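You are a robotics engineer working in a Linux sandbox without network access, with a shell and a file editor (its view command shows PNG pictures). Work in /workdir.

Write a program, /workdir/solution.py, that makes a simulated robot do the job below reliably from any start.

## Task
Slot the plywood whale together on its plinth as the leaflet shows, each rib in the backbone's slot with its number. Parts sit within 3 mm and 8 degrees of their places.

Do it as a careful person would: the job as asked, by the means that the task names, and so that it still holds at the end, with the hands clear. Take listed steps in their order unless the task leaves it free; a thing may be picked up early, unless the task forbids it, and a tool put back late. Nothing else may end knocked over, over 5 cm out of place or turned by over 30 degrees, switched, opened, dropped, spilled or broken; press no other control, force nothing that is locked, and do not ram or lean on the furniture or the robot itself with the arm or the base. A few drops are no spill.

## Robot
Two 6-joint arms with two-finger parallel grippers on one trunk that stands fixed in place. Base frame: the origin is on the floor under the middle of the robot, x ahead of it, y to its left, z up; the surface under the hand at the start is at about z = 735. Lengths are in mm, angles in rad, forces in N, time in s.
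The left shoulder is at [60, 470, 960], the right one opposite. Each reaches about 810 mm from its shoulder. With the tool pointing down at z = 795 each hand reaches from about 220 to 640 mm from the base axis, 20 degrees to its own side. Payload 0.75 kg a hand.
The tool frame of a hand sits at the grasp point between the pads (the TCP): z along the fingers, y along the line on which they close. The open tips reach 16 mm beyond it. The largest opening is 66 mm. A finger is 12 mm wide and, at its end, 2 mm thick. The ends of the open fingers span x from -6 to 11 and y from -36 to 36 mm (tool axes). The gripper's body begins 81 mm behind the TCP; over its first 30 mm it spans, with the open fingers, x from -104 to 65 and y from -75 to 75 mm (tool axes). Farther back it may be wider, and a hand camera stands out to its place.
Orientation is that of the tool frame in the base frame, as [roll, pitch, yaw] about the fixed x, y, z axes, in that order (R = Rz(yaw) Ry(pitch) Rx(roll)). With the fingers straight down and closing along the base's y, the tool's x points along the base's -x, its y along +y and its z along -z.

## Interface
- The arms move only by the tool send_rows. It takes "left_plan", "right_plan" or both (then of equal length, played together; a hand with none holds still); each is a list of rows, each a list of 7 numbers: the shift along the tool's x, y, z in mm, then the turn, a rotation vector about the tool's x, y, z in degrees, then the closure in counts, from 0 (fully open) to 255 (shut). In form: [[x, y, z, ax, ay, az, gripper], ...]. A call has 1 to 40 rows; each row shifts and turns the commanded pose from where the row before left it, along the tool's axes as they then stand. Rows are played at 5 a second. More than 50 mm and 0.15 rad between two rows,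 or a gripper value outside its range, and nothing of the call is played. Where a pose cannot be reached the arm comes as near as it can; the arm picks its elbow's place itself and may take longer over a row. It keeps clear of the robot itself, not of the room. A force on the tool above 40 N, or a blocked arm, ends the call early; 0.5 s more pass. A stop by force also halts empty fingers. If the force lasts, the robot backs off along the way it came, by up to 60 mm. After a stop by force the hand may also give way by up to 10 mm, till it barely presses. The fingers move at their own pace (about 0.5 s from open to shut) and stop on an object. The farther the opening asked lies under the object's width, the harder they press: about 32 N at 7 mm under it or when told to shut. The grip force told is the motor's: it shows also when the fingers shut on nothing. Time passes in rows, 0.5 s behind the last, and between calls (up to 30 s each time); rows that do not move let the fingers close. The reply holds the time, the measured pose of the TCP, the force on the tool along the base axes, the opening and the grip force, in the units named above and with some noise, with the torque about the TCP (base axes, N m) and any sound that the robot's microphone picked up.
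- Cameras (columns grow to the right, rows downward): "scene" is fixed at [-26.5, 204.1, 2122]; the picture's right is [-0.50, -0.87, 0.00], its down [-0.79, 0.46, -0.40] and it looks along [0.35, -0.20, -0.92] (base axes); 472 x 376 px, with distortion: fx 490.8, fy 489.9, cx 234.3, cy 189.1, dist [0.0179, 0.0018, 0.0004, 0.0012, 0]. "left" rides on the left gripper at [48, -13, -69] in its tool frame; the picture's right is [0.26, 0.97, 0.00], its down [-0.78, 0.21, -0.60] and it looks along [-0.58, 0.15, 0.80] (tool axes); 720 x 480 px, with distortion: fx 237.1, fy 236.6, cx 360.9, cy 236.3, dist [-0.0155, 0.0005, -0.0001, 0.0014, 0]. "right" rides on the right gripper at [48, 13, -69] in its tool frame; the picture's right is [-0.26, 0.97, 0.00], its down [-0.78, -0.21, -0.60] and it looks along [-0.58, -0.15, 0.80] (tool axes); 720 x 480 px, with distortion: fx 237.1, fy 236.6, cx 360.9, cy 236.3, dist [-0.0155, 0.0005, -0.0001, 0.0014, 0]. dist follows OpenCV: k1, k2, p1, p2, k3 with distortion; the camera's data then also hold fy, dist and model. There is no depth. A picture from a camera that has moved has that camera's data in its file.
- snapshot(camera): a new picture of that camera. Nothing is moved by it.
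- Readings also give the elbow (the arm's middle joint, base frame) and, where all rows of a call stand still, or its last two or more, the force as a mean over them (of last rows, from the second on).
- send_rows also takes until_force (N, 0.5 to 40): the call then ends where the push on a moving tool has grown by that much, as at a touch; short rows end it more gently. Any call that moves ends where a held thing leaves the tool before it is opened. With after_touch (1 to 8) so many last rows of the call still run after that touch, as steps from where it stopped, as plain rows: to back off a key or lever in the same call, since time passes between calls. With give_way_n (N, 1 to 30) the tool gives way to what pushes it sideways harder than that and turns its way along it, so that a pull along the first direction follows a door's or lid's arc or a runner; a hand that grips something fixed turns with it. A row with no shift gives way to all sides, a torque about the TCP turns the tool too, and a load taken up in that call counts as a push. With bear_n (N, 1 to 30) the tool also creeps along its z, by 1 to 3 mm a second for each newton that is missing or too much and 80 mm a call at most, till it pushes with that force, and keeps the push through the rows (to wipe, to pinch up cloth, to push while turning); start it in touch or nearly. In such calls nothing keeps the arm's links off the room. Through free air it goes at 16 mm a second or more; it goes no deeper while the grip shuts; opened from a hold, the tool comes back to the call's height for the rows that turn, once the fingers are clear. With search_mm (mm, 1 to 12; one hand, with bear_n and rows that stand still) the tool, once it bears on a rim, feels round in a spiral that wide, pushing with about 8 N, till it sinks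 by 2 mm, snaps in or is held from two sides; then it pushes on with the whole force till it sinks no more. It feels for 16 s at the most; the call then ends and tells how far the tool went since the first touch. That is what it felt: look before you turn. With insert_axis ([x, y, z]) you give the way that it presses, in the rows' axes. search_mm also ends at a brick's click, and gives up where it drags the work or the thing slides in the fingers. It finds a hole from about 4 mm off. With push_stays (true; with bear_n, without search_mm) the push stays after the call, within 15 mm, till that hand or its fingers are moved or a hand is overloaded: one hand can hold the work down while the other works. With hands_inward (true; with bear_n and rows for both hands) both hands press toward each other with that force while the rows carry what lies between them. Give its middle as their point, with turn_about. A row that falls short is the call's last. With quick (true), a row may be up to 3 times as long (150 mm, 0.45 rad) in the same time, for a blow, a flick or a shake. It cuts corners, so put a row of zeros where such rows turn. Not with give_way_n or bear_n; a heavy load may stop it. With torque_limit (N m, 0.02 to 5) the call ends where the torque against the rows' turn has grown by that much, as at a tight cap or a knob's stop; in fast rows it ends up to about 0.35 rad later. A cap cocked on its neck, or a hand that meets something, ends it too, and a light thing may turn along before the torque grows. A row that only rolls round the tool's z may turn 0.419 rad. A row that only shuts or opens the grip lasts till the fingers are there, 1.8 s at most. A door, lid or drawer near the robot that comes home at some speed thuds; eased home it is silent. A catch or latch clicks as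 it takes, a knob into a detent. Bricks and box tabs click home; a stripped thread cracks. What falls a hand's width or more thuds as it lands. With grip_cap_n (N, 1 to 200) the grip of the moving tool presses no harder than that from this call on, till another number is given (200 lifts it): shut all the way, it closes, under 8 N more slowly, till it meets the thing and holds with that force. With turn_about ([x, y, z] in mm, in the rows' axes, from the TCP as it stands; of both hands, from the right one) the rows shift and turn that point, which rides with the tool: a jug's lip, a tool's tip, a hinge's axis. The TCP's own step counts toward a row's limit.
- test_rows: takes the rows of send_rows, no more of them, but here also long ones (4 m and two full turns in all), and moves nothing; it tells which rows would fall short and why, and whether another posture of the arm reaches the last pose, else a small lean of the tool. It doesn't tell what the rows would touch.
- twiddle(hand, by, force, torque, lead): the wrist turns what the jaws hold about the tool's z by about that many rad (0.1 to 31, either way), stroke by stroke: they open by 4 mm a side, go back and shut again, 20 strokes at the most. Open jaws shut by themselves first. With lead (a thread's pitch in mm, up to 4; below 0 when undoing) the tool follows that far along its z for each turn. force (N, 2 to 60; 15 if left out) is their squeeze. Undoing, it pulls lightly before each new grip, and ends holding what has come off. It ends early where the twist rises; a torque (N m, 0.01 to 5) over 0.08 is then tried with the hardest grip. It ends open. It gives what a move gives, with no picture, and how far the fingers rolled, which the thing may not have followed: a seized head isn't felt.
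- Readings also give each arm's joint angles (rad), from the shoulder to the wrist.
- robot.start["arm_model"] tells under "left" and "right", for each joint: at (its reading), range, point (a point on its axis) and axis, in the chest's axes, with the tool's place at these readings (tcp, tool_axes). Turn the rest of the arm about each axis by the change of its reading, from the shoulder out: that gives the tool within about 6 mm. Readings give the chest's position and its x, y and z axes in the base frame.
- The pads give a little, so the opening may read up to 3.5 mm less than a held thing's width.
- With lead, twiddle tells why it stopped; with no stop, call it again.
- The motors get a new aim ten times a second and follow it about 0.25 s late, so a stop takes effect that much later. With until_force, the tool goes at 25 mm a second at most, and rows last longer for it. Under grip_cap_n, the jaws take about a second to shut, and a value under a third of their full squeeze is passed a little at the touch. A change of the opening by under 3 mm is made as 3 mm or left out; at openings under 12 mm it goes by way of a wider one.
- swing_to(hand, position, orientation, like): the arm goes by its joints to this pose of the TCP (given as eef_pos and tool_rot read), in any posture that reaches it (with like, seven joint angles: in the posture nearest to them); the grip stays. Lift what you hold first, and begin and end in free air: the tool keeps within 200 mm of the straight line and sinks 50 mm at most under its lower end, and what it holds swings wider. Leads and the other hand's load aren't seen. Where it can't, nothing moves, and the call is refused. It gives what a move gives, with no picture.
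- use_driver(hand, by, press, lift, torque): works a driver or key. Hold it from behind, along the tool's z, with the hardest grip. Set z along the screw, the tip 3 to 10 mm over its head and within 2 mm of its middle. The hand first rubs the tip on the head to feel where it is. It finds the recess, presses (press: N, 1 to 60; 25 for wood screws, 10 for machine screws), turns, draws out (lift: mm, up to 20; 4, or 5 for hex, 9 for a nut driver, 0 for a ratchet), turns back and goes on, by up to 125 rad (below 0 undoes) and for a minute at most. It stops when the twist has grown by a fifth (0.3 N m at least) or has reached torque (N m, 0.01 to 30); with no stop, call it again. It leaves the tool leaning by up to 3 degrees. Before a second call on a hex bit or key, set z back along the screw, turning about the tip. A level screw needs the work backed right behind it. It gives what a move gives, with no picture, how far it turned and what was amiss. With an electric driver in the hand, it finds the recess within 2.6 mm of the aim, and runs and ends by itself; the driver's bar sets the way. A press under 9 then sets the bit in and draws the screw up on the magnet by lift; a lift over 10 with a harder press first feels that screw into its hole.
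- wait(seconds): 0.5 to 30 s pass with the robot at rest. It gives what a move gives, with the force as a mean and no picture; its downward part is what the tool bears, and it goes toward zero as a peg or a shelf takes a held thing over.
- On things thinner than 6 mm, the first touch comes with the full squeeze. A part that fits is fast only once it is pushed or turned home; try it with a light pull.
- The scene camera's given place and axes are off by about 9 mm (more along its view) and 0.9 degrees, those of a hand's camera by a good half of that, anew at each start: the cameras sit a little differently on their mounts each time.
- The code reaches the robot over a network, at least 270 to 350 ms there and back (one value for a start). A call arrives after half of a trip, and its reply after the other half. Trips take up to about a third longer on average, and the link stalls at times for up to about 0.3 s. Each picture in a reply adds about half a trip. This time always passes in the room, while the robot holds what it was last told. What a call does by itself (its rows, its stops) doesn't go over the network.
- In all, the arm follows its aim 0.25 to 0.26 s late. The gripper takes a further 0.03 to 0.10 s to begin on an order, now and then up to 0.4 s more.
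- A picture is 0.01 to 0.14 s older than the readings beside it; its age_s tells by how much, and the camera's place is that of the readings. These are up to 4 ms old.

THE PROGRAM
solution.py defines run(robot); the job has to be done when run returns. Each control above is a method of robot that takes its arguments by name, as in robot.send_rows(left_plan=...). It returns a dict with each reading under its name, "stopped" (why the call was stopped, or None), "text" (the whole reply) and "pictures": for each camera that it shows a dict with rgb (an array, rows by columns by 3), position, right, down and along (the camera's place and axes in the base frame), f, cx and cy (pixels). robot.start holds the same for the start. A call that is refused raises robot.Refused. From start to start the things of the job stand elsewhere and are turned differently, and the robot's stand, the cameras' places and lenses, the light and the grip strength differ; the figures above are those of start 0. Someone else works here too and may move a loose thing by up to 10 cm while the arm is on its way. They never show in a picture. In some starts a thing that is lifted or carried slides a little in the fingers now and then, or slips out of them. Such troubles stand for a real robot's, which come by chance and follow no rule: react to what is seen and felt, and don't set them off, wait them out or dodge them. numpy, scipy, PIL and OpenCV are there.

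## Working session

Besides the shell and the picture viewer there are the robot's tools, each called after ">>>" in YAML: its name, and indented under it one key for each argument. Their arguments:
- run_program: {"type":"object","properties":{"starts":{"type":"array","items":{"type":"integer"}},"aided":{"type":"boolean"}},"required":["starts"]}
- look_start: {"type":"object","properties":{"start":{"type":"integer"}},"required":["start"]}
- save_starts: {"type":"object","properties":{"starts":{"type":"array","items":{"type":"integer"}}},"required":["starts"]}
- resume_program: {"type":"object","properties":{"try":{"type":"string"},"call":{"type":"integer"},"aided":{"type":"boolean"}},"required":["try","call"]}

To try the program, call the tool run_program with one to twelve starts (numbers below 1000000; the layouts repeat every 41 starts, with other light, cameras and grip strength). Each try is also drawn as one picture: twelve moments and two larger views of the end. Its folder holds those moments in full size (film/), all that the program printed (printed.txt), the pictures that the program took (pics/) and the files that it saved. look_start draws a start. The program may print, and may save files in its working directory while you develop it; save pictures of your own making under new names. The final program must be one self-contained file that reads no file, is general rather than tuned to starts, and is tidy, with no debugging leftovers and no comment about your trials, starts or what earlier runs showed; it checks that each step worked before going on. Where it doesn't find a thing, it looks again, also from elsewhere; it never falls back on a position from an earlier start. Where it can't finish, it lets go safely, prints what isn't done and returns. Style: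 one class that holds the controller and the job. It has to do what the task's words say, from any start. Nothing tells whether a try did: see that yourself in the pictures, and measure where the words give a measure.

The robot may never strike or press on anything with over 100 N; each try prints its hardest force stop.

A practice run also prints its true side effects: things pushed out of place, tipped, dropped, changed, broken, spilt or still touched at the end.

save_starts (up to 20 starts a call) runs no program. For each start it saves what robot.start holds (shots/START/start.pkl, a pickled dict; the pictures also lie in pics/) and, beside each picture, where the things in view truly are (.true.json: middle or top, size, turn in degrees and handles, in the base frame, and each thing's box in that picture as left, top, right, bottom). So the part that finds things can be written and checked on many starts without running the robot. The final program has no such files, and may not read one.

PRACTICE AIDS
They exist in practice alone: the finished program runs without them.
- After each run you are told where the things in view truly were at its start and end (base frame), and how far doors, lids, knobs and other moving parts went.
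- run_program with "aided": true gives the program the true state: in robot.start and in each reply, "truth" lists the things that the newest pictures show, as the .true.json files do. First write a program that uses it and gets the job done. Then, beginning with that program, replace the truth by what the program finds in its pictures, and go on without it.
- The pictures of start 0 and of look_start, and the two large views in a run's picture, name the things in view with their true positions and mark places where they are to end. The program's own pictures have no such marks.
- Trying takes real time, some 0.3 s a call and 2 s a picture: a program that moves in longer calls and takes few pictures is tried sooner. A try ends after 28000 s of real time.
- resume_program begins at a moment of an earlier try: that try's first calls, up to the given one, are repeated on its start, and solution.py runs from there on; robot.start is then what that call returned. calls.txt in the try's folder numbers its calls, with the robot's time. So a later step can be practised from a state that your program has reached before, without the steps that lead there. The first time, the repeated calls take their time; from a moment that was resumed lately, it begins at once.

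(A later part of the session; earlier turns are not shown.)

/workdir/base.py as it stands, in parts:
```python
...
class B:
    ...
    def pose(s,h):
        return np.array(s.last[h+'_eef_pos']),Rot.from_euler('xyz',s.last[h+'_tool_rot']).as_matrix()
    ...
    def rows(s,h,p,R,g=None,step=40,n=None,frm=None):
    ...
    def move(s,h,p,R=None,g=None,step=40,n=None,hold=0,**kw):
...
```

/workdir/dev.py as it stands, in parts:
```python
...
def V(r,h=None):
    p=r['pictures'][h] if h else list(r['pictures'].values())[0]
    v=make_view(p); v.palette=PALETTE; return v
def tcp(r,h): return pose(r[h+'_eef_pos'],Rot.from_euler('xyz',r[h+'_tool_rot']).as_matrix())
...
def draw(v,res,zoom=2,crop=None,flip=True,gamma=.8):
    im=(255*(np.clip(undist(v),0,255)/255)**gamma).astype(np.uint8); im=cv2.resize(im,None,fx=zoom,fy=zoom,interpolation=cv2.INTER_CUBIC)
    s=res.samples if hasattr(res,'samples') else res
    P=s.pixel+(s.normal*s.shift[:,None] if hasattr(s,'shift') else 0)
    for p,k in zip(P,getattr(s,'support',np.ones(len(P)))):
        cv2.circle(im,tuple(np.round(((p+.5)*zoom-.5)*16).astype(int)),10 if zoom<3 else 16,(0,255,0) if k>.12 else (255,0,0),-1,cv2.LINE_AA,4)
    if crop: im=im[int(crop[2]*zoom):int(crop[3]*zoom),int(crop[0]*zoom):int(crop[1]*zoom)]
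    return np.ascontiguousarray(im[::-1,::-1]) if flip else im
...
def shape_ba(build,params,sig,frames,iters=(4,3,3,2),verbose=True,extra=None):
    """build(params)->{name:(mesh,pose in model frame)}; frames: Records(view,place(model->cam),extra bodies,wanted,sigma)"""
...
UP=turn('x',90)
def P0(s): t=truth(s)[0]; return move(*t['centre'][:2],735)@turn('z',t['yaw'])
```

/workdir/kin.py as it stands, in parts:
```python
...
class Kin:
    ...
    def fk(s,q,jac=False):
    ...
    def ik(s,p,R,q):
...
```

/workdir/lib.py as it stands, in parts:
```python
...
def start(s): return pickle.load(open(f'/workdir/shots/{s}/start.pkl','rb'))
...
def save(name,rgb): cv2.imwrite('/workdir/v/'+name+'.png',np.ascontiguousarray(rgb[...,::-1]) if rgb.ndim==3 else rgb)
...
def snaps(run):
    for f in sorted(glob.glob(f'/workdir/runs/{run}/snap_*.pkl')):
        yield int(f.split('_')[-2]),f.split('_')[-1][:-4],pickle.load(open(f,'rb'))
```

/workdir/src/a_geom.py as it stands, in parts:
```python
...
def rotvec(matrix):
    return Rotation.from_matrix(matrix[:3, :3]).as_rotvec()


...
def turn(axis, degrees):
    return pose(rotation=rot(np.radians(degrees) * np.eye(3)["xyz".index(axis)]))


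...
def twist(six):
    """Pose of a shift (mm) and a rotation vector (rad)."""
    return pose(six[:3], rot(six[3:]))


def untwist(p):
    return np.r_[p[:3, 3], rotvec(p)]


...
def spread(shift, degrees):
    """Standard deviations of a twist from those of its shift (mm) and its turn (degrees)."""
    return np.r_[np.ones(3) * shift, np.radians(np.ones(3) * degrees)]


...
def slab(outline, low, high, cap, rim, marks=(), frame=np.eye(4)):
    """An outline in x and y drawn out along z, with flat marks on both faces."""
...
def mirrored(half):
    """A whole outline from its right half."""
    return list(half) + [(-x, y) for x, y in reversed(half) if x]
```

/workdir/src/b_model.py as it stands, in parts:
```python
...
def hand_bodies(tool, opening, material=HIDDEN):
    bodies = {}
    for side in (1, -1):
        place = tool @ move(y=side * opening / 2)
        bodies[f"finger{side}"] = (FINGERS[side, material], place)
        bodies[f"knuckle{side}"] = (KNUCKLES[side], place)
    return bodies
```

```bash
cd /workdir; ls runs | tail -2; grep -v '^[lrs]' runs/007_start0/log.txt | cut -c1-300; cat > fr.py <<'E'
from dev import *
from kin import Kin
run='007_start0'; log=pickle.load(open(f'runs/{run}/log.pkl','rb')); S=list(snaps(run)); P=P0(0)
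out=pickle.load(open('cal.pkl','rb')); mounts=pickle.load(open('mounts.pkl','rb'))
for h in('left','right'):
    k=Kin(start(0),h); lg=[l for l in log if l[0]==h]; i0=6
    qr=lambda l:k.ik(l[5],l[6],l[4])[0]
    q0=lg[5][3]; print(h,q0)
    for j in range(6):
        L=lg[i0+17*j:i0+17*j+17]
        print(j,'cmd ',' '.join('%4d'%round((l[3]-q0)[j]*1000) for l in L)); print('  lag ',' '.join('%4d'%round((qr(l)-l[3])[j]*1000) for l in L))
    M=mounts[0,h];E=twist(np.median([untwist(inv(a[0])@a[1]) for a in out[0,h]],0)); e0=None; tag=''
    for n,hh,r in S:
        if hh!=h or r['tag']=='fingers': continue
        T=tcp(r,h); res=fit(V(r,h),{'p':(PLINTH,inv(T@E@M)@P),**hand_bodies(inv(M),r[h+'_opening'])},[(['p'],inv(M),spread(3,1.3))],['p'],(16,6,3,3))
        Tt=P@inv(res.places['p'])@inv(M); e=np.r_[Tt[:3,3]-T[:3,3],np.degrees(rotvec(Tt@inv(T)))]
        if e0 is None: e0=e; T0=Tt; c0=r['cmd'][h][0]
        if h=='right': print(r['tag'],'cmd',r['cmd'][h][0]-c0,'true',Tt[:3,3]-T0[:3,3],'true-read',e-e0)
E
python3 fr.py
```

```text
006_start8
007_start0
{'stopped': None, 'text': 'every row is in reach', 'every row is in reach': '', 'truth': [{'name': 'slotted plinth', 'centre': [418.0, -26.0, 745.0], 'size': [330.0, 126.0, 20.0], 'yaw': -85.0, 'tilt': 0, 'foot_top_z': [735.0, 755.0]}, {'name': 'plywood leg', 'centre': [662.0, 349.0, 782.0], 'size':
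{'stopped': None, 'text': 'every row is in reach', 'every row is in reach': '', 'truth': [{'name': 'slotted plinth', 'centre': [418.0, -26.0, 745.0], 'size': [330.0, 126.0, 20.0], 'yaw': -85.0, 'tilt': 0, 'foot_top_z': [735.0, 755.0]}, {'name': 'plywood leg', 'centre': [662.0, 349.0, 782.0], 'size':
left [ 0.9   0.98  0.72 -0.14  1.33  0.93]
0 cmd     3    6    9    3    0   -3   -6   -9  -12  -18  -21  -15  -12   -9   -6   -3    0
  lag    -1   -4   -5    1    3    3    3    3    3    2    2   -4   -3   -3   -3   -3   -3
1 cmd     6   12   18    6    0   -6  -12  -18  -24  -36  -42  -30  -24  -18  -12   -6    0
  lag    -3   -8   -2   12   19   25   28   29   33   32   31   18   12    7    1    1   -4
2 cmd     5   10   15    5    0   -5  -10  -15  -20  -30  -35  -25  -20  -15  -10   -5    0
  lag   -11   -9  -11   -3  -16  -10   -7   -7   -8    4   -7   -2   -8   -7   -5   -3   -5
3 cmd     8   16   24    8    0   -8  -16  -24  -32  -48  -56  -40  -32  -24  -16   -8    0
  lag    -4   -1    2    8    9   10   10   11   11   11   10    3   -2   -2   -1    2    4
4 cmd     8   16   24    8    0   -8  -16  -24  -32  -48  -56  -40  -32  -24  -16   -8    0
  lag     1    4    7    5   13   16    5   13    9   16   18    1    6   -2    0    4    5
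5 cmd    10   20   30   10    0  -10  -20  -30  -40  -60  -70  -50  -40  -30  -20  -10    0
  lag    -5   -5   -4    2    1    1    2    4    3    0    4    0   -5   -6   -6   -5   -8
right [ 0.85  0.79  1.1  -0.14  1.14  0.9 ]
0 cmd     3    6    9    3    0   -3   -6   -9  -12  -18  -21  -15  -12   -9   -6   -3    0
  lag    -2   -3   -1    2    0    0    0    0    3   -1    1   -4   -5   -3   -2   -4   -5
1 cmd     6   12   18    6    0   -6  -12  -18  -24  -36  -42  -30  -24  -18  -12   -6    0
  lag     0   -4   -3   11   16   21   27   29   33   31   35   23   16   10    5    0   -2
2 cmd     5   10   15    5    0   -5  -10  -15  -20  -30  -35  -25  -20  -15  -10   -5    0
  lag    -9   -7  -11   -1   -2    0  -11   -7    0   -1   -3   -6   -9   -9   -9  -12  -16
3 cmd     8   16   24    8    0   -8  -16  -24  -32  -48  -56  -40  -32  -24  -16   -8    0
  lag   -13  -16  -14   -7   -9   -2   -5   -7   -1   -5   -6  -12  -15   -7  -12  -13  -13
4 cmd     8   16   24    8    0   -8  -16  -24  -32  -48  -56  -40  -32  -24  -16   -8    0
  lag     8    5   -4   14   14   16   12   10    5   13    9    0    6    3    2   -2   -3
5 cmd    10   20   30   10    0  -10  -20  -30  -40  -60  -70  -50  -40  -30  -20  -10    0
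  lag   -10    3   -3    2    7    3   11    7    2    9    5   -1   -4   -5   -5    5   -3
home cmd [0. 0. 0.] true [0. 0. 0.] true-read [0. 0. 0. 0. 0. 0.]
j0 cmd [-3.65  3.52 -0.  ] true [-3.03  1.51 -2.14] true-read [ 0.07  0.01  0.96  0.07 -0.1  -0.08]
j0 cmd [-0. -0. -0.] true [ 0.19 -1.48 -2.41] true-read [ 0.19 -0.08  0.99  0.08 -0.12 -0.08]
j0 cmd [ 1.21 -1.18 -0.  ] true [ 1.31 -2.54 -2.55] true-read [ 0.21 -0.04  0.85  0.09 -0.09 -0.07]
j0 cmd [ 3.62 -3.55 -0.  ] true [ 3.61 -4.83 -2.83] true-read [ 0.41 -0.13  0.97  0.05 -0.01 -0.02]
j0 cmd [ 4.82 -4.74 -0.  ] true [ 4.08 -5.33 -2.87] true-read [ 0.38 -0.13  1.03  0.13 -0.05  0.01]
j0 cmd [ 8.39 -8.34 -0.  ] true [ 8.45 -9.67 -3.17] true-read [ 0.85 -0.67  1.13  0.05 -0.12 -0.12]
j0 cmd [ 4.82 -4.74 -0.  ] true [ 5.62 -7.05 -3.39] true-read [-0.78  0.95  1.11  0.11 -0.22  0.18]
j0 cmd [ 3.62 -3.55 -0.  ] true [ 4.92 -6.46 -3.65] true-read [ 0.22 -0.06  1.15  0.07 -0.09 -0.  ]
j0 cmd [ 1.21 -1.18 -0.  ] true [ 2.92 -3.46 -4.7 ] true-read [-0.08 -0.26  0.4  -0.01  0.02 -0.06]
j0 cmd [-0. -0. -0.] true [ 2.02 -2.82 -4.99] true-read [ 0.22 -0.02  1.01  0.05 -0.07 -0.05]
j1 cmd [ -1.49  -1.68 -10.11] true [ -0.28  -3.53 -10.94] true-read [ 0.02  0.17  0.66 -0.   -0.19 -0.08]
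j1 cmd [-0. -0. -0.] true [ -1.08  -3.24 -11.02] true-read [ 0.22 -0.04  0.98  0.06 -0.1  -0.07]
j1 cmd [0.47 0.53 3.38] true [-0.43 -2.54 -9.96] true-read [ 0.87  0.96  1.14  0.22 -0.36 -0.06]
j1 cmd [ 1.37  1.55 10.15] true [ 0.87 -2.52 -7.5 ] true-read [ 0.27  0.08  1.2   0.07 -0.12 -0.06]
j1 cmd [ 1.8   2.03 13.54] true [ 0.57 -2.76 -5.56] true-read [ 0.47  0.64  2.14  0.22 -0.2  -0.08]
j1 cmd [ 3.01  3.39 23.74] true [ 0.81 -1.66  2.31] true-read [ 0.21 -0.06  1.21  0.03 -0.02 -0.08]
j1 cmd [ 1.8   2.03 13.54] true [ 1.71 -0.62  3.21] true-read [ 0.31  0.08  1.11  0.07 -0.06 -0.08]
j1 cmd [ 1.37  1.55 10.15] true [ 2.15 -0.52  3.29] true-read [ 0.35  0.08  1.19  0.11 -0.   -0.02]
j1 cmd [0.47 0.53 3.38] true [ 1.08 -1.6   0.3 ] true-read [-0.62 -0.9  -1.1  -0.16  0.27 -0.13]
j1 cmd [-0. -0. -0.] true [ 1.26 -1.32 -0.37] true-read [ 0.26  0.18  1.03  0.06 -0.06 -0.09]
j2 cmd [-2.9  -3.27 -4.59] true [-1.45 -4.05 -5.49] true-read [ 0.15  0.15  0.71  0.03 -0.14 -0.03]
j2 cmd [-0. -0. -0.] true [ 0.07 -2.83 -3.34] true-read [ 0.37  0.07  1.06  0.   -0.11 -0.12]
j2 cmd [0.96 1.08 1.55] true [ 0.44 -2.79 -3.22] true-read [ 0.44  0.11  0.98 -0.01 -0.18 -0.02]
j2 cmd [2.86 3.22 4.66] true [3.41 0.54 0.38] true-read [ 0.21  0.14  1.38  0.15 -0.02 -0.07]
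j2 cmd [3.8  4.28 6.22] true [3.2  1.18 0.36] true-read [ 0.5   0.18  1.26  0.02 -0.08 -0.12]
j2 cmd [ 6.6   7.44 10.97] true [6.34 4.72 4.75] true-read [ 0.44 -0.08  1.15  0.21  0.05  0.02]
j2 cmd [3.8  4.28 6.22] true [5.16 3.21 2.08] true-read [ 0.16 -0.39  0.78  0.07  0.09 -0.07]
j2 cmd [2.86 3.22 4.66] true [3.51 1.89 0.56] true-read [ 0.41 -0.01  1.06  0.13  0.   -0.06]
j2 cmd [0.96 1.08 1.55] true [ 1.75  0.25 -1.63] true-read [ 0.05  0.05  0.97  0.05 -0.02 -0.11]
j2 cmd [-0. -0. -0.] true [ 1.15 -0.43 -3.08] true-read [ 0.05 -0.53  0.42  0.05  0.02 -0.09]
j3 cmd [-3.35  2.74 -0.54] true [-2.31  0.65 -4.18] true-read [ 0.19  0.05  1.12 -0.   -0.   -0.15]
j3 cmd [-0. -0. -0.] true [ 0.93 -1.9  -3.8 ] true-read [ 0.43 -0.    1.1  -0.01 -0.22 -0.01]
j3 cmd [ 1.12 -0.91  0.2 ] true [ 0.95 -1.88 -3.79] true-read [ 0.25  0.12  1.11 -0.01 -0.11 -0.13]
j3 cmd [ 3.36 -2.71  0.64] true [ 3.87 -4.36 -3.47] true-read [ 0.17  0.04  0.83  0.06 -0.16  0.02]
j3 cmd [ 4.49 -3.6   0.87] true [ 3.93 -4.36 -3.55] true-read [ 0.13  0.14  0.85  0.2  -0.16  0.02]
j3 cmd [ 7.86 -6.26  1.65] true [ 9.09 -7.91 -3.  ] true-read [ 0.89 -0.31  0.5   0.05 -0.22  0.06]
j3 cmd [ 4.49 -3.6   0.87] true [ 5.77 -5.55 -4.43] true-read [ 0.17  0.05  0.67  0.38 -0.12  0.06]
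j3 cmd [ 3.36 -2.71  0.64] true [ 2.91 -5.34 -5.22] true-read [-0.09 -0.04  0.88  0.12 -0.21 -0.04]
j3 cmd [ 1.12 -0.91  0.2 ] true [ 1.38 -3.78 -5.58] true-read [ 0.08  0.12  0.92  0.09 -0.11 -0.06]
j3 cmd [-0. -0. -0.] true [ 0.31 -2.89 -5.8 ] true-read [-0.19  0.31  1.    0.06 -0.13 -0.1 ]
j4 cmd [-2.96 -3.74 -0.46] true [-1.62 -4.37 -6.64] true-read [ 0.08  0.13  1.06  0.01 -0.17 -0.11]
j4 cmd [-0. -0. -0.] true [-0.82 -3.66 -6.42] true-read [ 0.18  0.44  0.98 -0.01 -0.15 -0.06]
j4 cmd [0.98 1.25 0.18] true [ 0.77 -1.66 -5.97] true-read [ 0.57  0.74  0.93  0.22 -0.27 -0.03]
j4 cmd [2.94 3.74 0.58] true [ 3.11  1.28 -5.48] true-read [ 0.21  0.08  1.02  0.12 -0.04 -0.06]
j4 cmd [3.91 4.99 0.79] true [ 4.47  2.92 -5.22] true-read [ 0.37  0.22  1.28  0.14  0.02 -0.03]
j4 cmd [6.82 8.73 1.52] true [ 6.75  5.82 -4.58] true-read [ 0.15  0.12  1.52  0.22  0.14 -0.  ]
j4 cmd [3.91 4.99 0.79] true [ 3.77  3.45 -5.43] true-read [ 0.27  0.05  1.27  0.15  0.05 -0.09]
j4 cmd [2.94 3.74 0.58] true [ 3.69  2.12 -5.52] true-read [ 0.19 -0.08  1.18  0.15  0.05 -0.09]
j4 cmd [0.98 1.25 0.18] true [ 1.92 -0.17 -6.06] true-read [ 0.22 -0.77  1.04 -0.12 -0.04 -0.06]
j4 cmd [-0. -0. -0.] true [ 0.82 -1.49 -6.53] true-read [ 0.32 -0.69  1.07 -0.14 -0.07 -0.08]
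j5 cmd [ 0. -0.  0.] true [-0.01 -1.57 -6.86] true-read [ 0.29 -0.07  0.94  0.06 -0.12 -0.01]
j5 cmd [-0. -0. -0.] true [-0.11 -2.14 -6.93] true-read [ 0.19  0.06  1.07  0.04 -0.16 -0.11]
j5 cmd [-0.  0. -0.] true [-0.69 -2.95 -6.99] true-read [ 0.01  0.05  0.91 -0.   -0.09 -0.12]
j5 cmd [-0.  0. -0.] true [-0.43 -2.71 -6.73] true-read [ 0.07  0.09  0.87  0.09 -0.12 -0.08]
j5 cmd [-0.  0. -0.] true [-0.3  -2.6  -6.64] true-read [ 0.1  -0.    0.96  0.09 -0.12 -0.14]
j5 cmd [-0.  0. -0.] true [-0.38 -2.88 -6.54] true-read [ 0.32  0.12  1.06  0.06 -0.17 -0.08]
j5 cmd [-0.  0. -0.] true [ 0.46 -1.55 -5.84] true-read [ 0.16 -0.15  0.86  0.05 -0.1  -0.18]
j5 cmd [-0.  0. -0.] true [ 0.62 -1.28 -5.95] true-read [ 0.62 -0.18  0.95  0.05 -0.26 -0.27]
j5 cmd [-0.  0. -0.] true [ 0.7  -1.39 -6.19] true-read [ 0.3   0.01  0.91  0.1  -0.1  -0.04]
j5 cmd [-0. -0. -0.] true [-0.71 -2.52 -6.49] true-read [-0.01  0.08  1.01  0.05 -0.13 -0.08]
down cmd [0. 0. 0.] true [1.64 0.22 1.32] true-read [ 0.34  0.02  0.92  0.02  0.04 -0.05]
down cmd [ 0.  0. -4.] true [ 1.8   0.41 -1.83] true-read [ 0.1  -0.09  0.97  0.01  0.03 -0.03]
down cmd [ 0.  0. -8.] true [ 1.66  0.26 -7.26] true-read [ 0.06 -0.14  0.74  0.12  0.03 -0.1 ]
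down cmd [  0.   0. -16.] true [  2.09   0.64 -14.58] true-read [ 0.19 -0.06  0.82  0.06 -0.05 -0.13]
down cmd [0. 0. 0.] true [1.75 0.27 2.46] true-read [ 0.15  0.07  0.96  0.03 -0.02 -0.02]
down cmd [ 0.  0. -4.] true [ 2.01  0.55 -2.35] true-read [ 0.21  0.05  1.05  0.11 -0.12 -0.1 ]
down cmd [ 0.  0. -8.] true [ 1.83  0.23 -6.73] true-read [ 0.23  0.03  1.07  0.08 -0.11 -0.01]
down cmd [  0.   0. -16.] true [  2.4    0.84 -14.84] true-read [ 0.1  -0.06  0.96  0.11 -0.05 -0.02]
down cmd [1. 0. 0.] true [2.99 0.98 2.3 ] true-read [ 0.19  0.18  0.7   0.06 -0.02 -0.03]
down cmd [ 1.  0. -4.] true [ 2.91  0.83 -2.89] true-read [ 0.31 -0.07  1.11  0.06 -0.02 -0.04]
down cmd [ 1.  0. -8.] true [ 3.09  0.93 -7.39] true-read [-0.01 -0.27  0.21  0.07 -0.02 -0.02]
down cmd [  1.   0. -16.] true [  3.27   0.99 -14.14] true-read [ 0.07 -0.11  0.76  0.12 -0.03 -0.03]
down cmd [1. 1. 0.] true [4.21 1.9  2.61] true-read [ 0.31 -0.    0.91  0.04 -0.01 -0.02]
down cmd [ 1.  1. -4.] true [ 4.48  2.14 -2.17] true-read [ 0.18  0.14  0.93  0.12  0.02 -0.01]
down cmd [ 1.  1. -8.] true [ 4.28  1.94 -6.14] true-read [ 0.18 -0.06  0.96  0.06 -0.07 -0.02]
down cmd [  1.   1. -16.] true [  4.46   2.14 -13.46] true-read [ 0.16  0.04  1.14  0.07 -0.06 -0.06]
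down cmd [-1. -1.  0.] true [ 2.31 -0.46  2.36] true-read [ 0.31  0.04  1.06  0.03  0.   -0.03]
down cmd [-1. -1. -4.] true [ 2.57 -0.21 -2.18] true-read [ 0.27 -0.21  0.92  0.02 -0.01 -0.04]
down cmd [-1. -1. -8.] true [ 2.09 -0.68 -6.65] true-read [ 0.19  0.12  0.85  0.05 -0.08 -0.09]
down cmd [ -1.  -1. -16.] true [  2.87   0.09 -14.19] true-read [-0.03  0.19  1.01  0.11 -0.04 -0.05]
```

```bash
cd /workdir; cat > cal2.py <<'E'
from dev import *
from kin import Kin
mounts=pickle.load(open('mounts.pkl','rb')); out=pickle.load(open('cal.pkl','rb'))
D={}
for run,s in(('006_start0',0),('006_start8',8),('006_start14',14)):
    S=list(snaps(run)); P=P0(s)
    for h in('left','right'):
        L=[r for n,hh,r in S if hh==h]; st=start(s); G=inv(tcp(st,h))@V(st,h).pose
        M=mounts[s,h]; k=Kin(st,h)
        E=twist(np.median([untwist(inv(a[0])@a[1]) for a in out[s,h]],0)); rows=[]; cr=[]
        for r in L[6:]:
            v=V(r,h);T=v.pose@inv(G); cr.append(untwist(inv(tcp(r,h))@T))
            res=fit(v,{'p':(PLINTH,inv(T@E@M)@P),**hand_bodies(inv(M),r[h+'_opening'])},[(['p'],inv(M),spread(3,1.3))],['p'],(24,10,6,3,3))
            q=k.ik(T[:3,3],T[:3,:3],np.array(r[h+'_joint angles'])[Kin.J])[0]
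            if res.hits['p']>.85*res.seen['p']: rows.append(Record(T=T,Tt=P@inv(res.places['p'])@inv(M),q=q,cov=res.covariance))
        D[s,h]=rows; print(s,h,'given',G[:3,3],'creep rms',np.std(cr,0)*[1,1,1,57,57,57])
pickle.dump(D,open('cal2.pkl','wb'))
E
python3 cal2.py; cat > cal3.py <<'E'
from dev import *
from kin import Kin
D=pickle.load(open('cal2.pkl','rb'))
def adj(T):
    A=np.zeros((6,6));R=T[:3,:3].T;A[:3,:3]=R;A[3:,3:]=R;return A
for key in D:
    k=Kin(start(key[0]),key[1]); Y=[];X={n:[] for n in('tool','base','joint','grav','gtool')}
    for r in D[key]:
        x,R,J,P=k.fk(r.q,True); Y.append(untwist(inv(r.T)@r.Tt)); A=adj(r.T)
        X['tool'].append(np.eye(6)); d=x-[420,0,800]
        X['base'].append(A@np.block([[np.eye(3),np.cross(np.eye(3),d).T],[np.zeros((3,3)),np.eye(3)]]))
        X['joint'].append(A@J)
        com=[((P[1]+P[2])/2,1,2),((P[2]+P[4])/2,1,3),((P[4]*.6+x*.4),1,6)]
        tau=np.array([sum(m*np.cross(c-P[j],[0,0,-1])@J[3:,j] for c,m,n in com if j<n) for j in range(6)])/500
        X['grav'].append(A@J*tau)
        g=R.T@[0,0,-1.]; X['gtool'].append(np.array([[g[0],0,0,0],[0,g[1],0,0],[0,0,0,0],[0,0,g[1],0],[0,0,0,g[0]],[0,0,0,0]]))
    Y=np.array(Y); W=1/spread(.3,.1); print(key,len(Y),'mean',Y.mean(0)*[1,1,1,57,57,57])
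    for use in(['tool'],['tool','base'],['tool','base','joint'],['tool','base','joint','grav'],['tool','base','gtool']):
        A=np.concatenate([np.array(X[n]) for n in use],2); pr=np.concatenate([{'tool':spread(5,4),'base':spread(3,1),'joint':np.ones(6)*.02,'grav':np.ones(6)*.02,'gtool':[3,3,.03,.03]}[n] for n in use])
        A2=(A*W[:,None]).reshape(-1,A.shape[2]); c=np.linalg.solve(A2.T@A2+np.diag(1/pr**2),A2.T@(Y*W).ravel())
        print('   ',use,(Y-A@c).std(0)*[1,1,1,57,57,57], np.round(c[12:]*1000) if len(use)==4 else '')
E
python3 cal3.py
```

```text
0 left given [ 49.34 -11.24 -69.24] creep rms [1.18 1.17 0.35 0.05 0.07 0.06]
0 right given [ 47.63  12.68 -69.41] creep rms [0.21 0.22 0.13 0.06 0.08 0.05]
8 left given [ 48.27 -14.17 -69.33] creep rms [1.21 0.78 0.44 0.08 0.05 0.04]
8 right given [ 48.05  12.89 -69.31] creep rms [0.22 0.2  0.13 0.03 0.06 0.04]
14 left given [ 49.31 -14.38 -69.26] creep rms [1.42 1.1  0.53 0.1  0.09 0.06]
14 right given [ 47.92  12.75 -68.93] creep rms [0.22 0.36 0.39 0.13 0.1  0.06]
(0, 'left') 24 mean [ 1.14  1.87 -0.45  0.14  0.13 -1.58]
    ['tool'] [1.23 1.8  0.91 0.37 0.34 0.13] 
    ['tool', 'base'] [0.29 0.59 0.46 0.14 0.09 0.09] 
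    ['tool', 'base', 'joint'] [0.19 0.33 0.15 0.12 0.07 0.06] 
    ['tool', 'base', 'joint', 'grav'] [0.19 0.32 0.16 0.12 0.07 0.06] [-6. -6.  1.  9.  4.  1.  0. -1.  7. -3. -7.  0.]
    ['tool', 'base', 'gtool'] [0.28 0.58 0.4  0.13 0.07 0.09] 
(0, 'right') 23 mean [ 1.7   2.11 -2.69 -1.24 -0.31  5.61]
    ['tool'] [2.51 1.53 0.65 0.96 1.38 0.31] 
    ['tool', 'base'] [1.14 1.22 1.38 0.4  0.45 0.33] 
    ['tool', 'base', 'joint'] [0.24 0.21 0.14 0.08 0.08 0.04] 
    ['tool', 'base', 'joint', 'grav'] [0.22 0.21 0.15 0.07 0.07 0.04] [ -0.  -8.  -3.  19. -26.   6.   0.   0.   6.  -4. -22.  -0.]
    ['tool', 'base', 'gtool'] [1.16 1.16 1.36 0.34 0.31 0.35] 
(8, 'left') 19 mean [-1.5  -0.18  1.42 -1.9  -1.83  4.35]
    ['tool'] [3.15 3.04 1.68 1.61 1.89 0.61] 
    ['tool', 'base'] [2.82 3.24 2.48 0.43 0.65 0.42] 
    ['tool', 'base', 'joint'] [0.16 0.22 0.21 0.08 0.06 0.04] 
    ['tool', 'base', 'joint', 'grav'] [0.16 0.22 0.18 0.08 0.06 0.04] [ 12.   9. -10. -65.  28.  -2.   0.  -2.   6.  -5. -10.  -0.]
    ['tool', 'base', 'gtool'] [2.74 3.17 2.53 0.42 0.5  0.46] 
(8, 'right') 22 mean [ 2.15  4.73  0.63 -0.06 -1.45  0.34]
    ['tool'] [4.03 4.04 2.61 1.43 1.02 0.39] 
    ['tool', 'base'] [1.02 1.78 1.48 0.43 0.33 0.31] 
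    ['tool', 'base', 'joint'] [0.3  0.31 0.17 0.15 0.13 0.07] 
    ['tool', 'base', 'joint', 'grav'] [0.31 0.31 0.16 0.15 0.13 0.07] [ 19.  -1.  -3. -35. -23.   3.   0.   1.  -1.  -3. -20.  -0.]
    ['tool', 'base', 'gtool'] [0.93 1.7  1.31 0.35 0.21 0.33] 
(14, 'left') 24 mean [ 2.06 -0.77 -1.44  0.48  0.14 -1.75]
    ['tool'] [1.06 0.75 0.6  0.48 0.39 0.15] 
    ['tool', 'base'] [0.28 0.44 0.38 0.18 0.15 0.14] 
    ['tool', 'base', 'joint'] [0.23 0.37 0.24 0.13 0.08 0.06] 
    ['tool', 'base', 'joint', 'grav'] [0.21 0.37 0.23 0.13 0.08 0.06] [ -1.   6. -11.   4.  10.   2.   0.  -2.   1.   2.  -2.  -0.]
    ['tool', 'base', 'gtool'] [0.26 0.42 0.36 0.17 0.09 0.14] 
(14, 'right') 22 mean [ 3.11  3.52 -0.11 -0.99 -1.28  2.28]
    ['tool'] [3.51 2.75 1.68 1.41 1.21 0.21] 
    ['tool', 'base'] [0.6  0.9  1.37 0.55 0.54 0.59] 
    ['tool', 'base', 'joint'] [0.41 0.33 0.18 0.16 0.16 0.09] 
    ['tool', 'base', 'joint', 'grav'] [0.42 0.34 0.18 0.16 0.16 0.09] [  8.   6.   5.  -4. -48.   3.   0.  -0.  -1. -23.   0.   0.]
    ['tool', 'base', 'gtool'] [0.61 0.91 1.22 0.44 0.35 0.63] 
```

```bash
cd /workdir; cat > mk.py <<'E'
from dev import *
from kin import Kin
for run,s in(('006_start0',0),('006_start8',8),('006_start14',14)):
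  for h in('left','right'):
    L=[r for n,hh,r in snaps(run) if hh==h][5:]; k=Kin(start(s),h)
    A=[];y=[];Rs=[];F=[]
    for r in L:
        T=tcp(r,h);C=V(r,h).pose; A.append(np.c_[T[:3,:3],np.eye(3)]); y.append(C[:3,3]-T[:3,3]); Rs.append(np.degrees(rotvec(inv(T)@C)))
        x,R=k.fk(np.array(r[h+'_joint angles'])[Kin.J]); F.append(np.r_[x-T[:3,3],np.degrees(rotvec(R@T[:3,:3].T))])
    A=np.vstack(A);y=np.concatenate(y);c=np.linalg.lstsq(A,y,rcond=None)[0]; print(s,h,c,(y-A@c).reshape(-1,3).std(0),np.mean(Rs,0),np.std(Rs,0),'fk',np.mean(F,0),np.std(F,0))
for s in range(0,20,3):
    d=start(s); print(s,[((inv(tcp(d,h))@V(d,h).pose)[:3,3],np.degrees(rotvec(inv(tcp(d,h))@V(d,h).pose))) for h in('left','right')])
E
python3 mk.py
```

```text
0 left [ 47.84 -12.69 -69.4   -1.15   1.53  -0.25] [0.18 0.18 0.19] [-31.2  -23.96  72.49] [0.07 0.05 0.07] fk [ 0.1   0.06 -0.14 -0.   -0.01 -0.01] [0.26 0.3  0.39 0.05 0.06 0.07]
0 right [ 47.84  12.66 -69.55   0.24   0.05  -0.18] [0.13 0.17 0.12] [-25.71 -33.35 100.84] [0.08 0.08 0.05] fk [ 0.15  0.09 -0.05 -0.01 -0.    0.  ] [0.27 0.32 0.4  0.05 0.06 0.05]
8 left [ 47.8  -12.56 -69.49  -0.51  -1.7   -0.26] [0.2  0.19 0.23] [-31.17 -23.96  72.41] [0.07 0.07 0.04] fk [-0.2  -0.06  0.29  0.    0.    0.  ] [0.3  0.3  0.34 0.07 0.05 0.05]
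8 right [ 47.78  12.61 -69.3   -0.18   0.09   0.02] [0.18 0.16 0.15] [-25.71 -33.35 100.79] [0.05 0.06 0.04] fk [-0.13  0.06  0.26  0.03 -0.   -0.04] [0.28 0.34 0.33 0.06 0.05 0.05]
14 left [ 47.8  -12.61 -69.52  -1.27  -1.8   -0.36] [0.19 0.18 0.17] [-31.18 -24.04  72.35] [0.11 0.08 0.07] fk [ 0.09  0.19 -0.02  0.02  0.02  0.03] [0.27 0.31 0.38 0.06 0.07 0.07]
14 right [ 47.77  12.76 -69.35  -0.04   0.07  -0.05] [0.27 0.2  0.39] [-25.74 -33.41 100.73] [0.15 0.12 0.05] fk [ 0.02  0.05  0.06 -0.01  0.02 -0.01] [0.39 0.28 0.31 0.05 0.05 0.05]
0 [(array([ 49.34, -11.24, -69.24]), array([-31.23, -23.96,  72.46])), (array([ 47.63,  12.68, -69.41]), array([-25.74, -33.21, 100.91]))]
3 [(array([ 46.36, -11.67, -69.2 ]), array([-31.19, -24.01,  72.53])), (array([ 47.7 ,  12.59, -69.13]), array([-25.75, -33.38, 100.9 ]))]
6 [(array([ 50.01, -13.1 , -69.16]), array([-31.05, -23.99,  72.36])), (array([ 47.51,  12.93, -69.18]), array([-25.66, -33.4 , 100.79]))]
9 [(array([ 48.5 , -11.14, -69.12]), array([-31.22, -24.1 ,  72.36])), (array([ 47.53,  12.57, -69.35]), array([-25.76, -33.43, 100.74]))]
12 [(array([ 45.43, -12.11, -69.19]), array([-31.13, -23.99,  72.38])), (array([ 47.39,  12.46, -69.49]), array([-25.7 , -33.47, 100.72]))]
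15 [(array([ 48.43, -14.53, -69.17]), array([-31.22, -23.92,  72.49])), (array([ 48.11,  12.88, -69.09]), array([-25.76, -33.41, 100.84]))]
18 [(array([ 47.22, -10.58, -69.14]), array([-31.17, -24.09,  72.32])), (array([ 47.61,  12.49, -69.3 ]), array([-25.73, -33.44, 100.72]))]
```

```bash
cd /workdir; cat > shp.py <<'E'
from dev import *
def plate(outline,face,rim=BURNT,marks=()): return slab(outline,-3,3,face,rim,marks,UP)
def disc(x,z,r,n=12): return [(x+r*np.cos(a),z+r*np.sin(a)) for a in np.arange(n)*2*np.pi/n]
def bone(p):
    w,c,d=p['sw']/2,p['sc'],p['sd']
    top=lambda x:np.interp(x,[p['tx'],p['t0x']],[p['H'],p['t0z']]); bot=lambda x:np.interp(x,[p['bx'],p['t9x']],[0,p['t9z']])
    def slot(x,zb,ta,tb,w=w,c=c,d=d): return [(x-w-c,ta),(x-w,ta-d),(x-w,zb),(x+w,zb),(x+w,tb-d),(x+w+c,tb)]
    P=lambda k:(p[k+'x'],p[k+'z'])
    o=[P(f'h{i}') for i in range(9)]+slot(p['px'],p['pz'],p['pa'],p['pb'],p['pw']/2,p['pc'],p['pd'])+[P('h9'),P('h10'),P('h11')]
    for k in range(12):
        x=-148+24*k; o+=slot(x,p.get(f'z{k}',p['zb']),top(x-5),top(x+5))
    o+=[P(f't{i}') for i in range(3)]
    tw,tc=p['Tw']/2,p['Tc']; x,z0,z1=p['Tx'],p['t2z'],p['Tz']
    o+=[(x-tw,z0),(x-tw,z1-tc),(x-tw+tc,z1),(x+tw-tc,z1),(x+tw,z1-tc),(x+tw,z0),(p['t6x'],z0),P('t7'),P('t8'),P('t9'),(p['bx'],0)]
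    for x in(32,-88): o+=[(x+p['nw']/2+p['nc'],0),(x+p['nw']/2,p['nd']),(x+p['nw']/2,p['nz']),(x-p['nw']/2,p['nz']),(x-p['nw']/2,p['nd']),(x-p['nw']/2-p['nc'],0)]
    return o,[(disc(p['ex'],p['ez'],p['er']),INK)]
pb=dict(sw=6.6,sc=1.5,sd=3,H=34,tx=40,bx=40,zb=17,z8=17.3,z9=18.3,z10=19.5,z11=20.7,px=-192,pz=46.5,pa=60,pb=60.5,pw=6.6,pc=1.5,pd=3,Tw=14,Tc=1.5,Tx=183.5,Tz=61,nw=6.6,nc=1.5,nd=3,nz=8,ex=-188,ez=25,er=4,t6x=194)
for k,v in dict(h0=(-156,0),h1=(-160,-8),h2=(-173,-16),h3=(-192,-19),h4=(-214,-16),h5=(-232,-6),h6=(-241,12),h7=(-239,36),h8=(-219,58),h9=(-176,60),h10=(-166,50),h11=(-161,35),t0=(147,32),t1=(161,38),t2=(171,48),t7=(191,37),t8=(173,23),t9=(148,14)).items(): pb[k+'x'],pb[k+'z']=v
pr=dict(r0=-152,r1=27,rw=33,rt=4,rc=8,ka=-124,kb=3,kt=8,kw=30,ke=14,kh=38,ks=8,bz=22.5,by=0)
def rest(p):
    br=lambda x:(slab(mirrored([(p['kw'],p['rt']),(p['kw'],p['ke']),(p['ks'],p['kh'])]),-p['kt']/2,p['kt']/2,PLY,BURNT,(),turn('z',90)@UP),move(x))
    return {'base':(slab(box(p['r0'],p['r1'],-p['rw'],p['rw'],p['rc']),0,p['rt'],PINE,BURNT),np.eye(4)),'ka':br(p['ka']),'kb':br(p['kb'])}
def build_bone(p):
    o,m=bone(p); return {'bone':(plate(o,PLY,marks=m),move(0,p['by'],p['bz'])),**rest(p)}
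E
cat > ba2.py <<'E'
from shp import *
cams=pickle.load(open('cams.pkl','rb'));F=pickle.load(open('F.pkl','rb'))@inv(UP)@move(186,3,0)
p={**pb,**pr}; B=build_bone(p); fr=[]
for key in [('005_start0',n) for n in(2,3,4,5,6,7,23,24,25,26,27,28,0,21)]+[('006_start0',n) for n in(9,10,11,14,15,16,17,39,40,41,44,45,46,47)]:
    if key not in cams: continue
    c=cams[key]; pl=inv(c.pose)@F; bodies={n:(m,pl@q) for n,(m,q) in B.items()}; bodies['pl']=(PLINTH,inv(c.pose)@P0(0))
    res=fit(c.view,{**bodies,**c.extra},[(list(B),move(0,0,90),spread(4,1.2))],['bone'],(24,10,6,4))
    f=Record(view=c.view,place=res.places['base'],extra={**c.extra,'pl':bodies['pl']},key=key); print(key[1],res.hits['bone'],res.seen['bone'],end='; ')
    if res.hits['bone']>.6*res.seen['bone']>50: fr.append(f)
sig={'*':3,'by':.01,'bz':.01}
p=shape_ba(build_bone,p,sig,fr,(7,6,5,4,3,3))
pickle.dump((p,fr),open('bone.pkl','wb'))
save('a',np.vstack([draw(f.view,f.samples,2,c) for f in fr for n,c in((5,(10,710,40,310)),(26,(10,710,60,290)),(28,(10,710,20,320))) if f.key==('005_start0',n)]))
E
python3 ba2.py
```

```text
2 300 391; 3 425 550; 4 549 672; 5 372 524; 6 297 398; 7 213 315; 23 582 759; 24 494 613; 25 339 449; 26 247 298; 27 318 354; 28 444 580; 0 180 204; 21 226 251; 9 124 137; 10 250 280; 11 287 336; 14 207 324; 15 221 279; 16 259 280; 17 202 289; 39 142 162; 40 363 461; 41 165 237; 44 192 209; 45 256 306; 46 335 349; 47 227 243; n 20200 inl 0.716 med 0.131
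sw=6.31 sc=1.86 sd=4.37 H=33.88 tx=39.37(±2.4) bx=43.89(±0.6) zb=17.07 z8=17.09 z9=18.44 z10=19.78 z11=21.13 px=-188.18 pz=47.85 pa=61.78 pb=61.83(±0.2) pw=6.40 pc=1.79(±0.2) pd=4.27(±0.4) Tw=15.80(±0.7) Tc=1.57(±2.1) Tx=182.39(±0.4) Tz=60.17(±0.4) nw=6.46(±0.2) nc=1.87(±0.2) nd=3.51(±0.4) nz=7.83 ex=-184.65 ez=25.88 er=4.09 t6x=195.03(±1.6) h0x=-154.97(±0.2) h0z=-0.17 h1x=-158.01(±0.3) h1z=-8.23(±0.3) h2x=-169.99(±0.5) h2z=-16.13(±0.2) h3x=-190.01(±0.9) h3z=-18.12 h4x=-211.80(±0.6) h4z=-15.07(±0.2) h5x=-228.96(±0.3) h5z=-5.04(±0.3) h6x=-236.24(±0.2) h6z=10.29(±0.7) h7x=-238.67(±0.2) h7z=34.36(±0.4) h8x=-218.45(±0.3) h8z=59.32(±0.2) h9x=-170.14(±0.2) h9z=61.82 h10x=-161.04(±0.2) h10z=51.67(±0.3) h11x=-157.07(±0.2) h11z=35.92(±0.3) t0x=140.03(±0.5) t0z=31.84 t1x=165.03(±0.6) t1z=40.28(±0.3) t2x=173.19(±0.4) t2z=48.69(±0.3) t7x=195.98(±0.8) t7z=38.34(±0.6) t8x=177.46(±0.8) t8z=24.73(±0.4) t9x=148.76(±0.8) t9z=14.60(±0.2) r0=-158.21 r1=27.10(±0.2) rw=30.91(±0.2) rt=6.06 rc=12.45(±0.2) ka=-124.10 kb=8.07 kt=11.91 kw=28.14 ke=7.11(±0.2) kh=36.16 ks=12.35 bz=22.50 by=0.00
```

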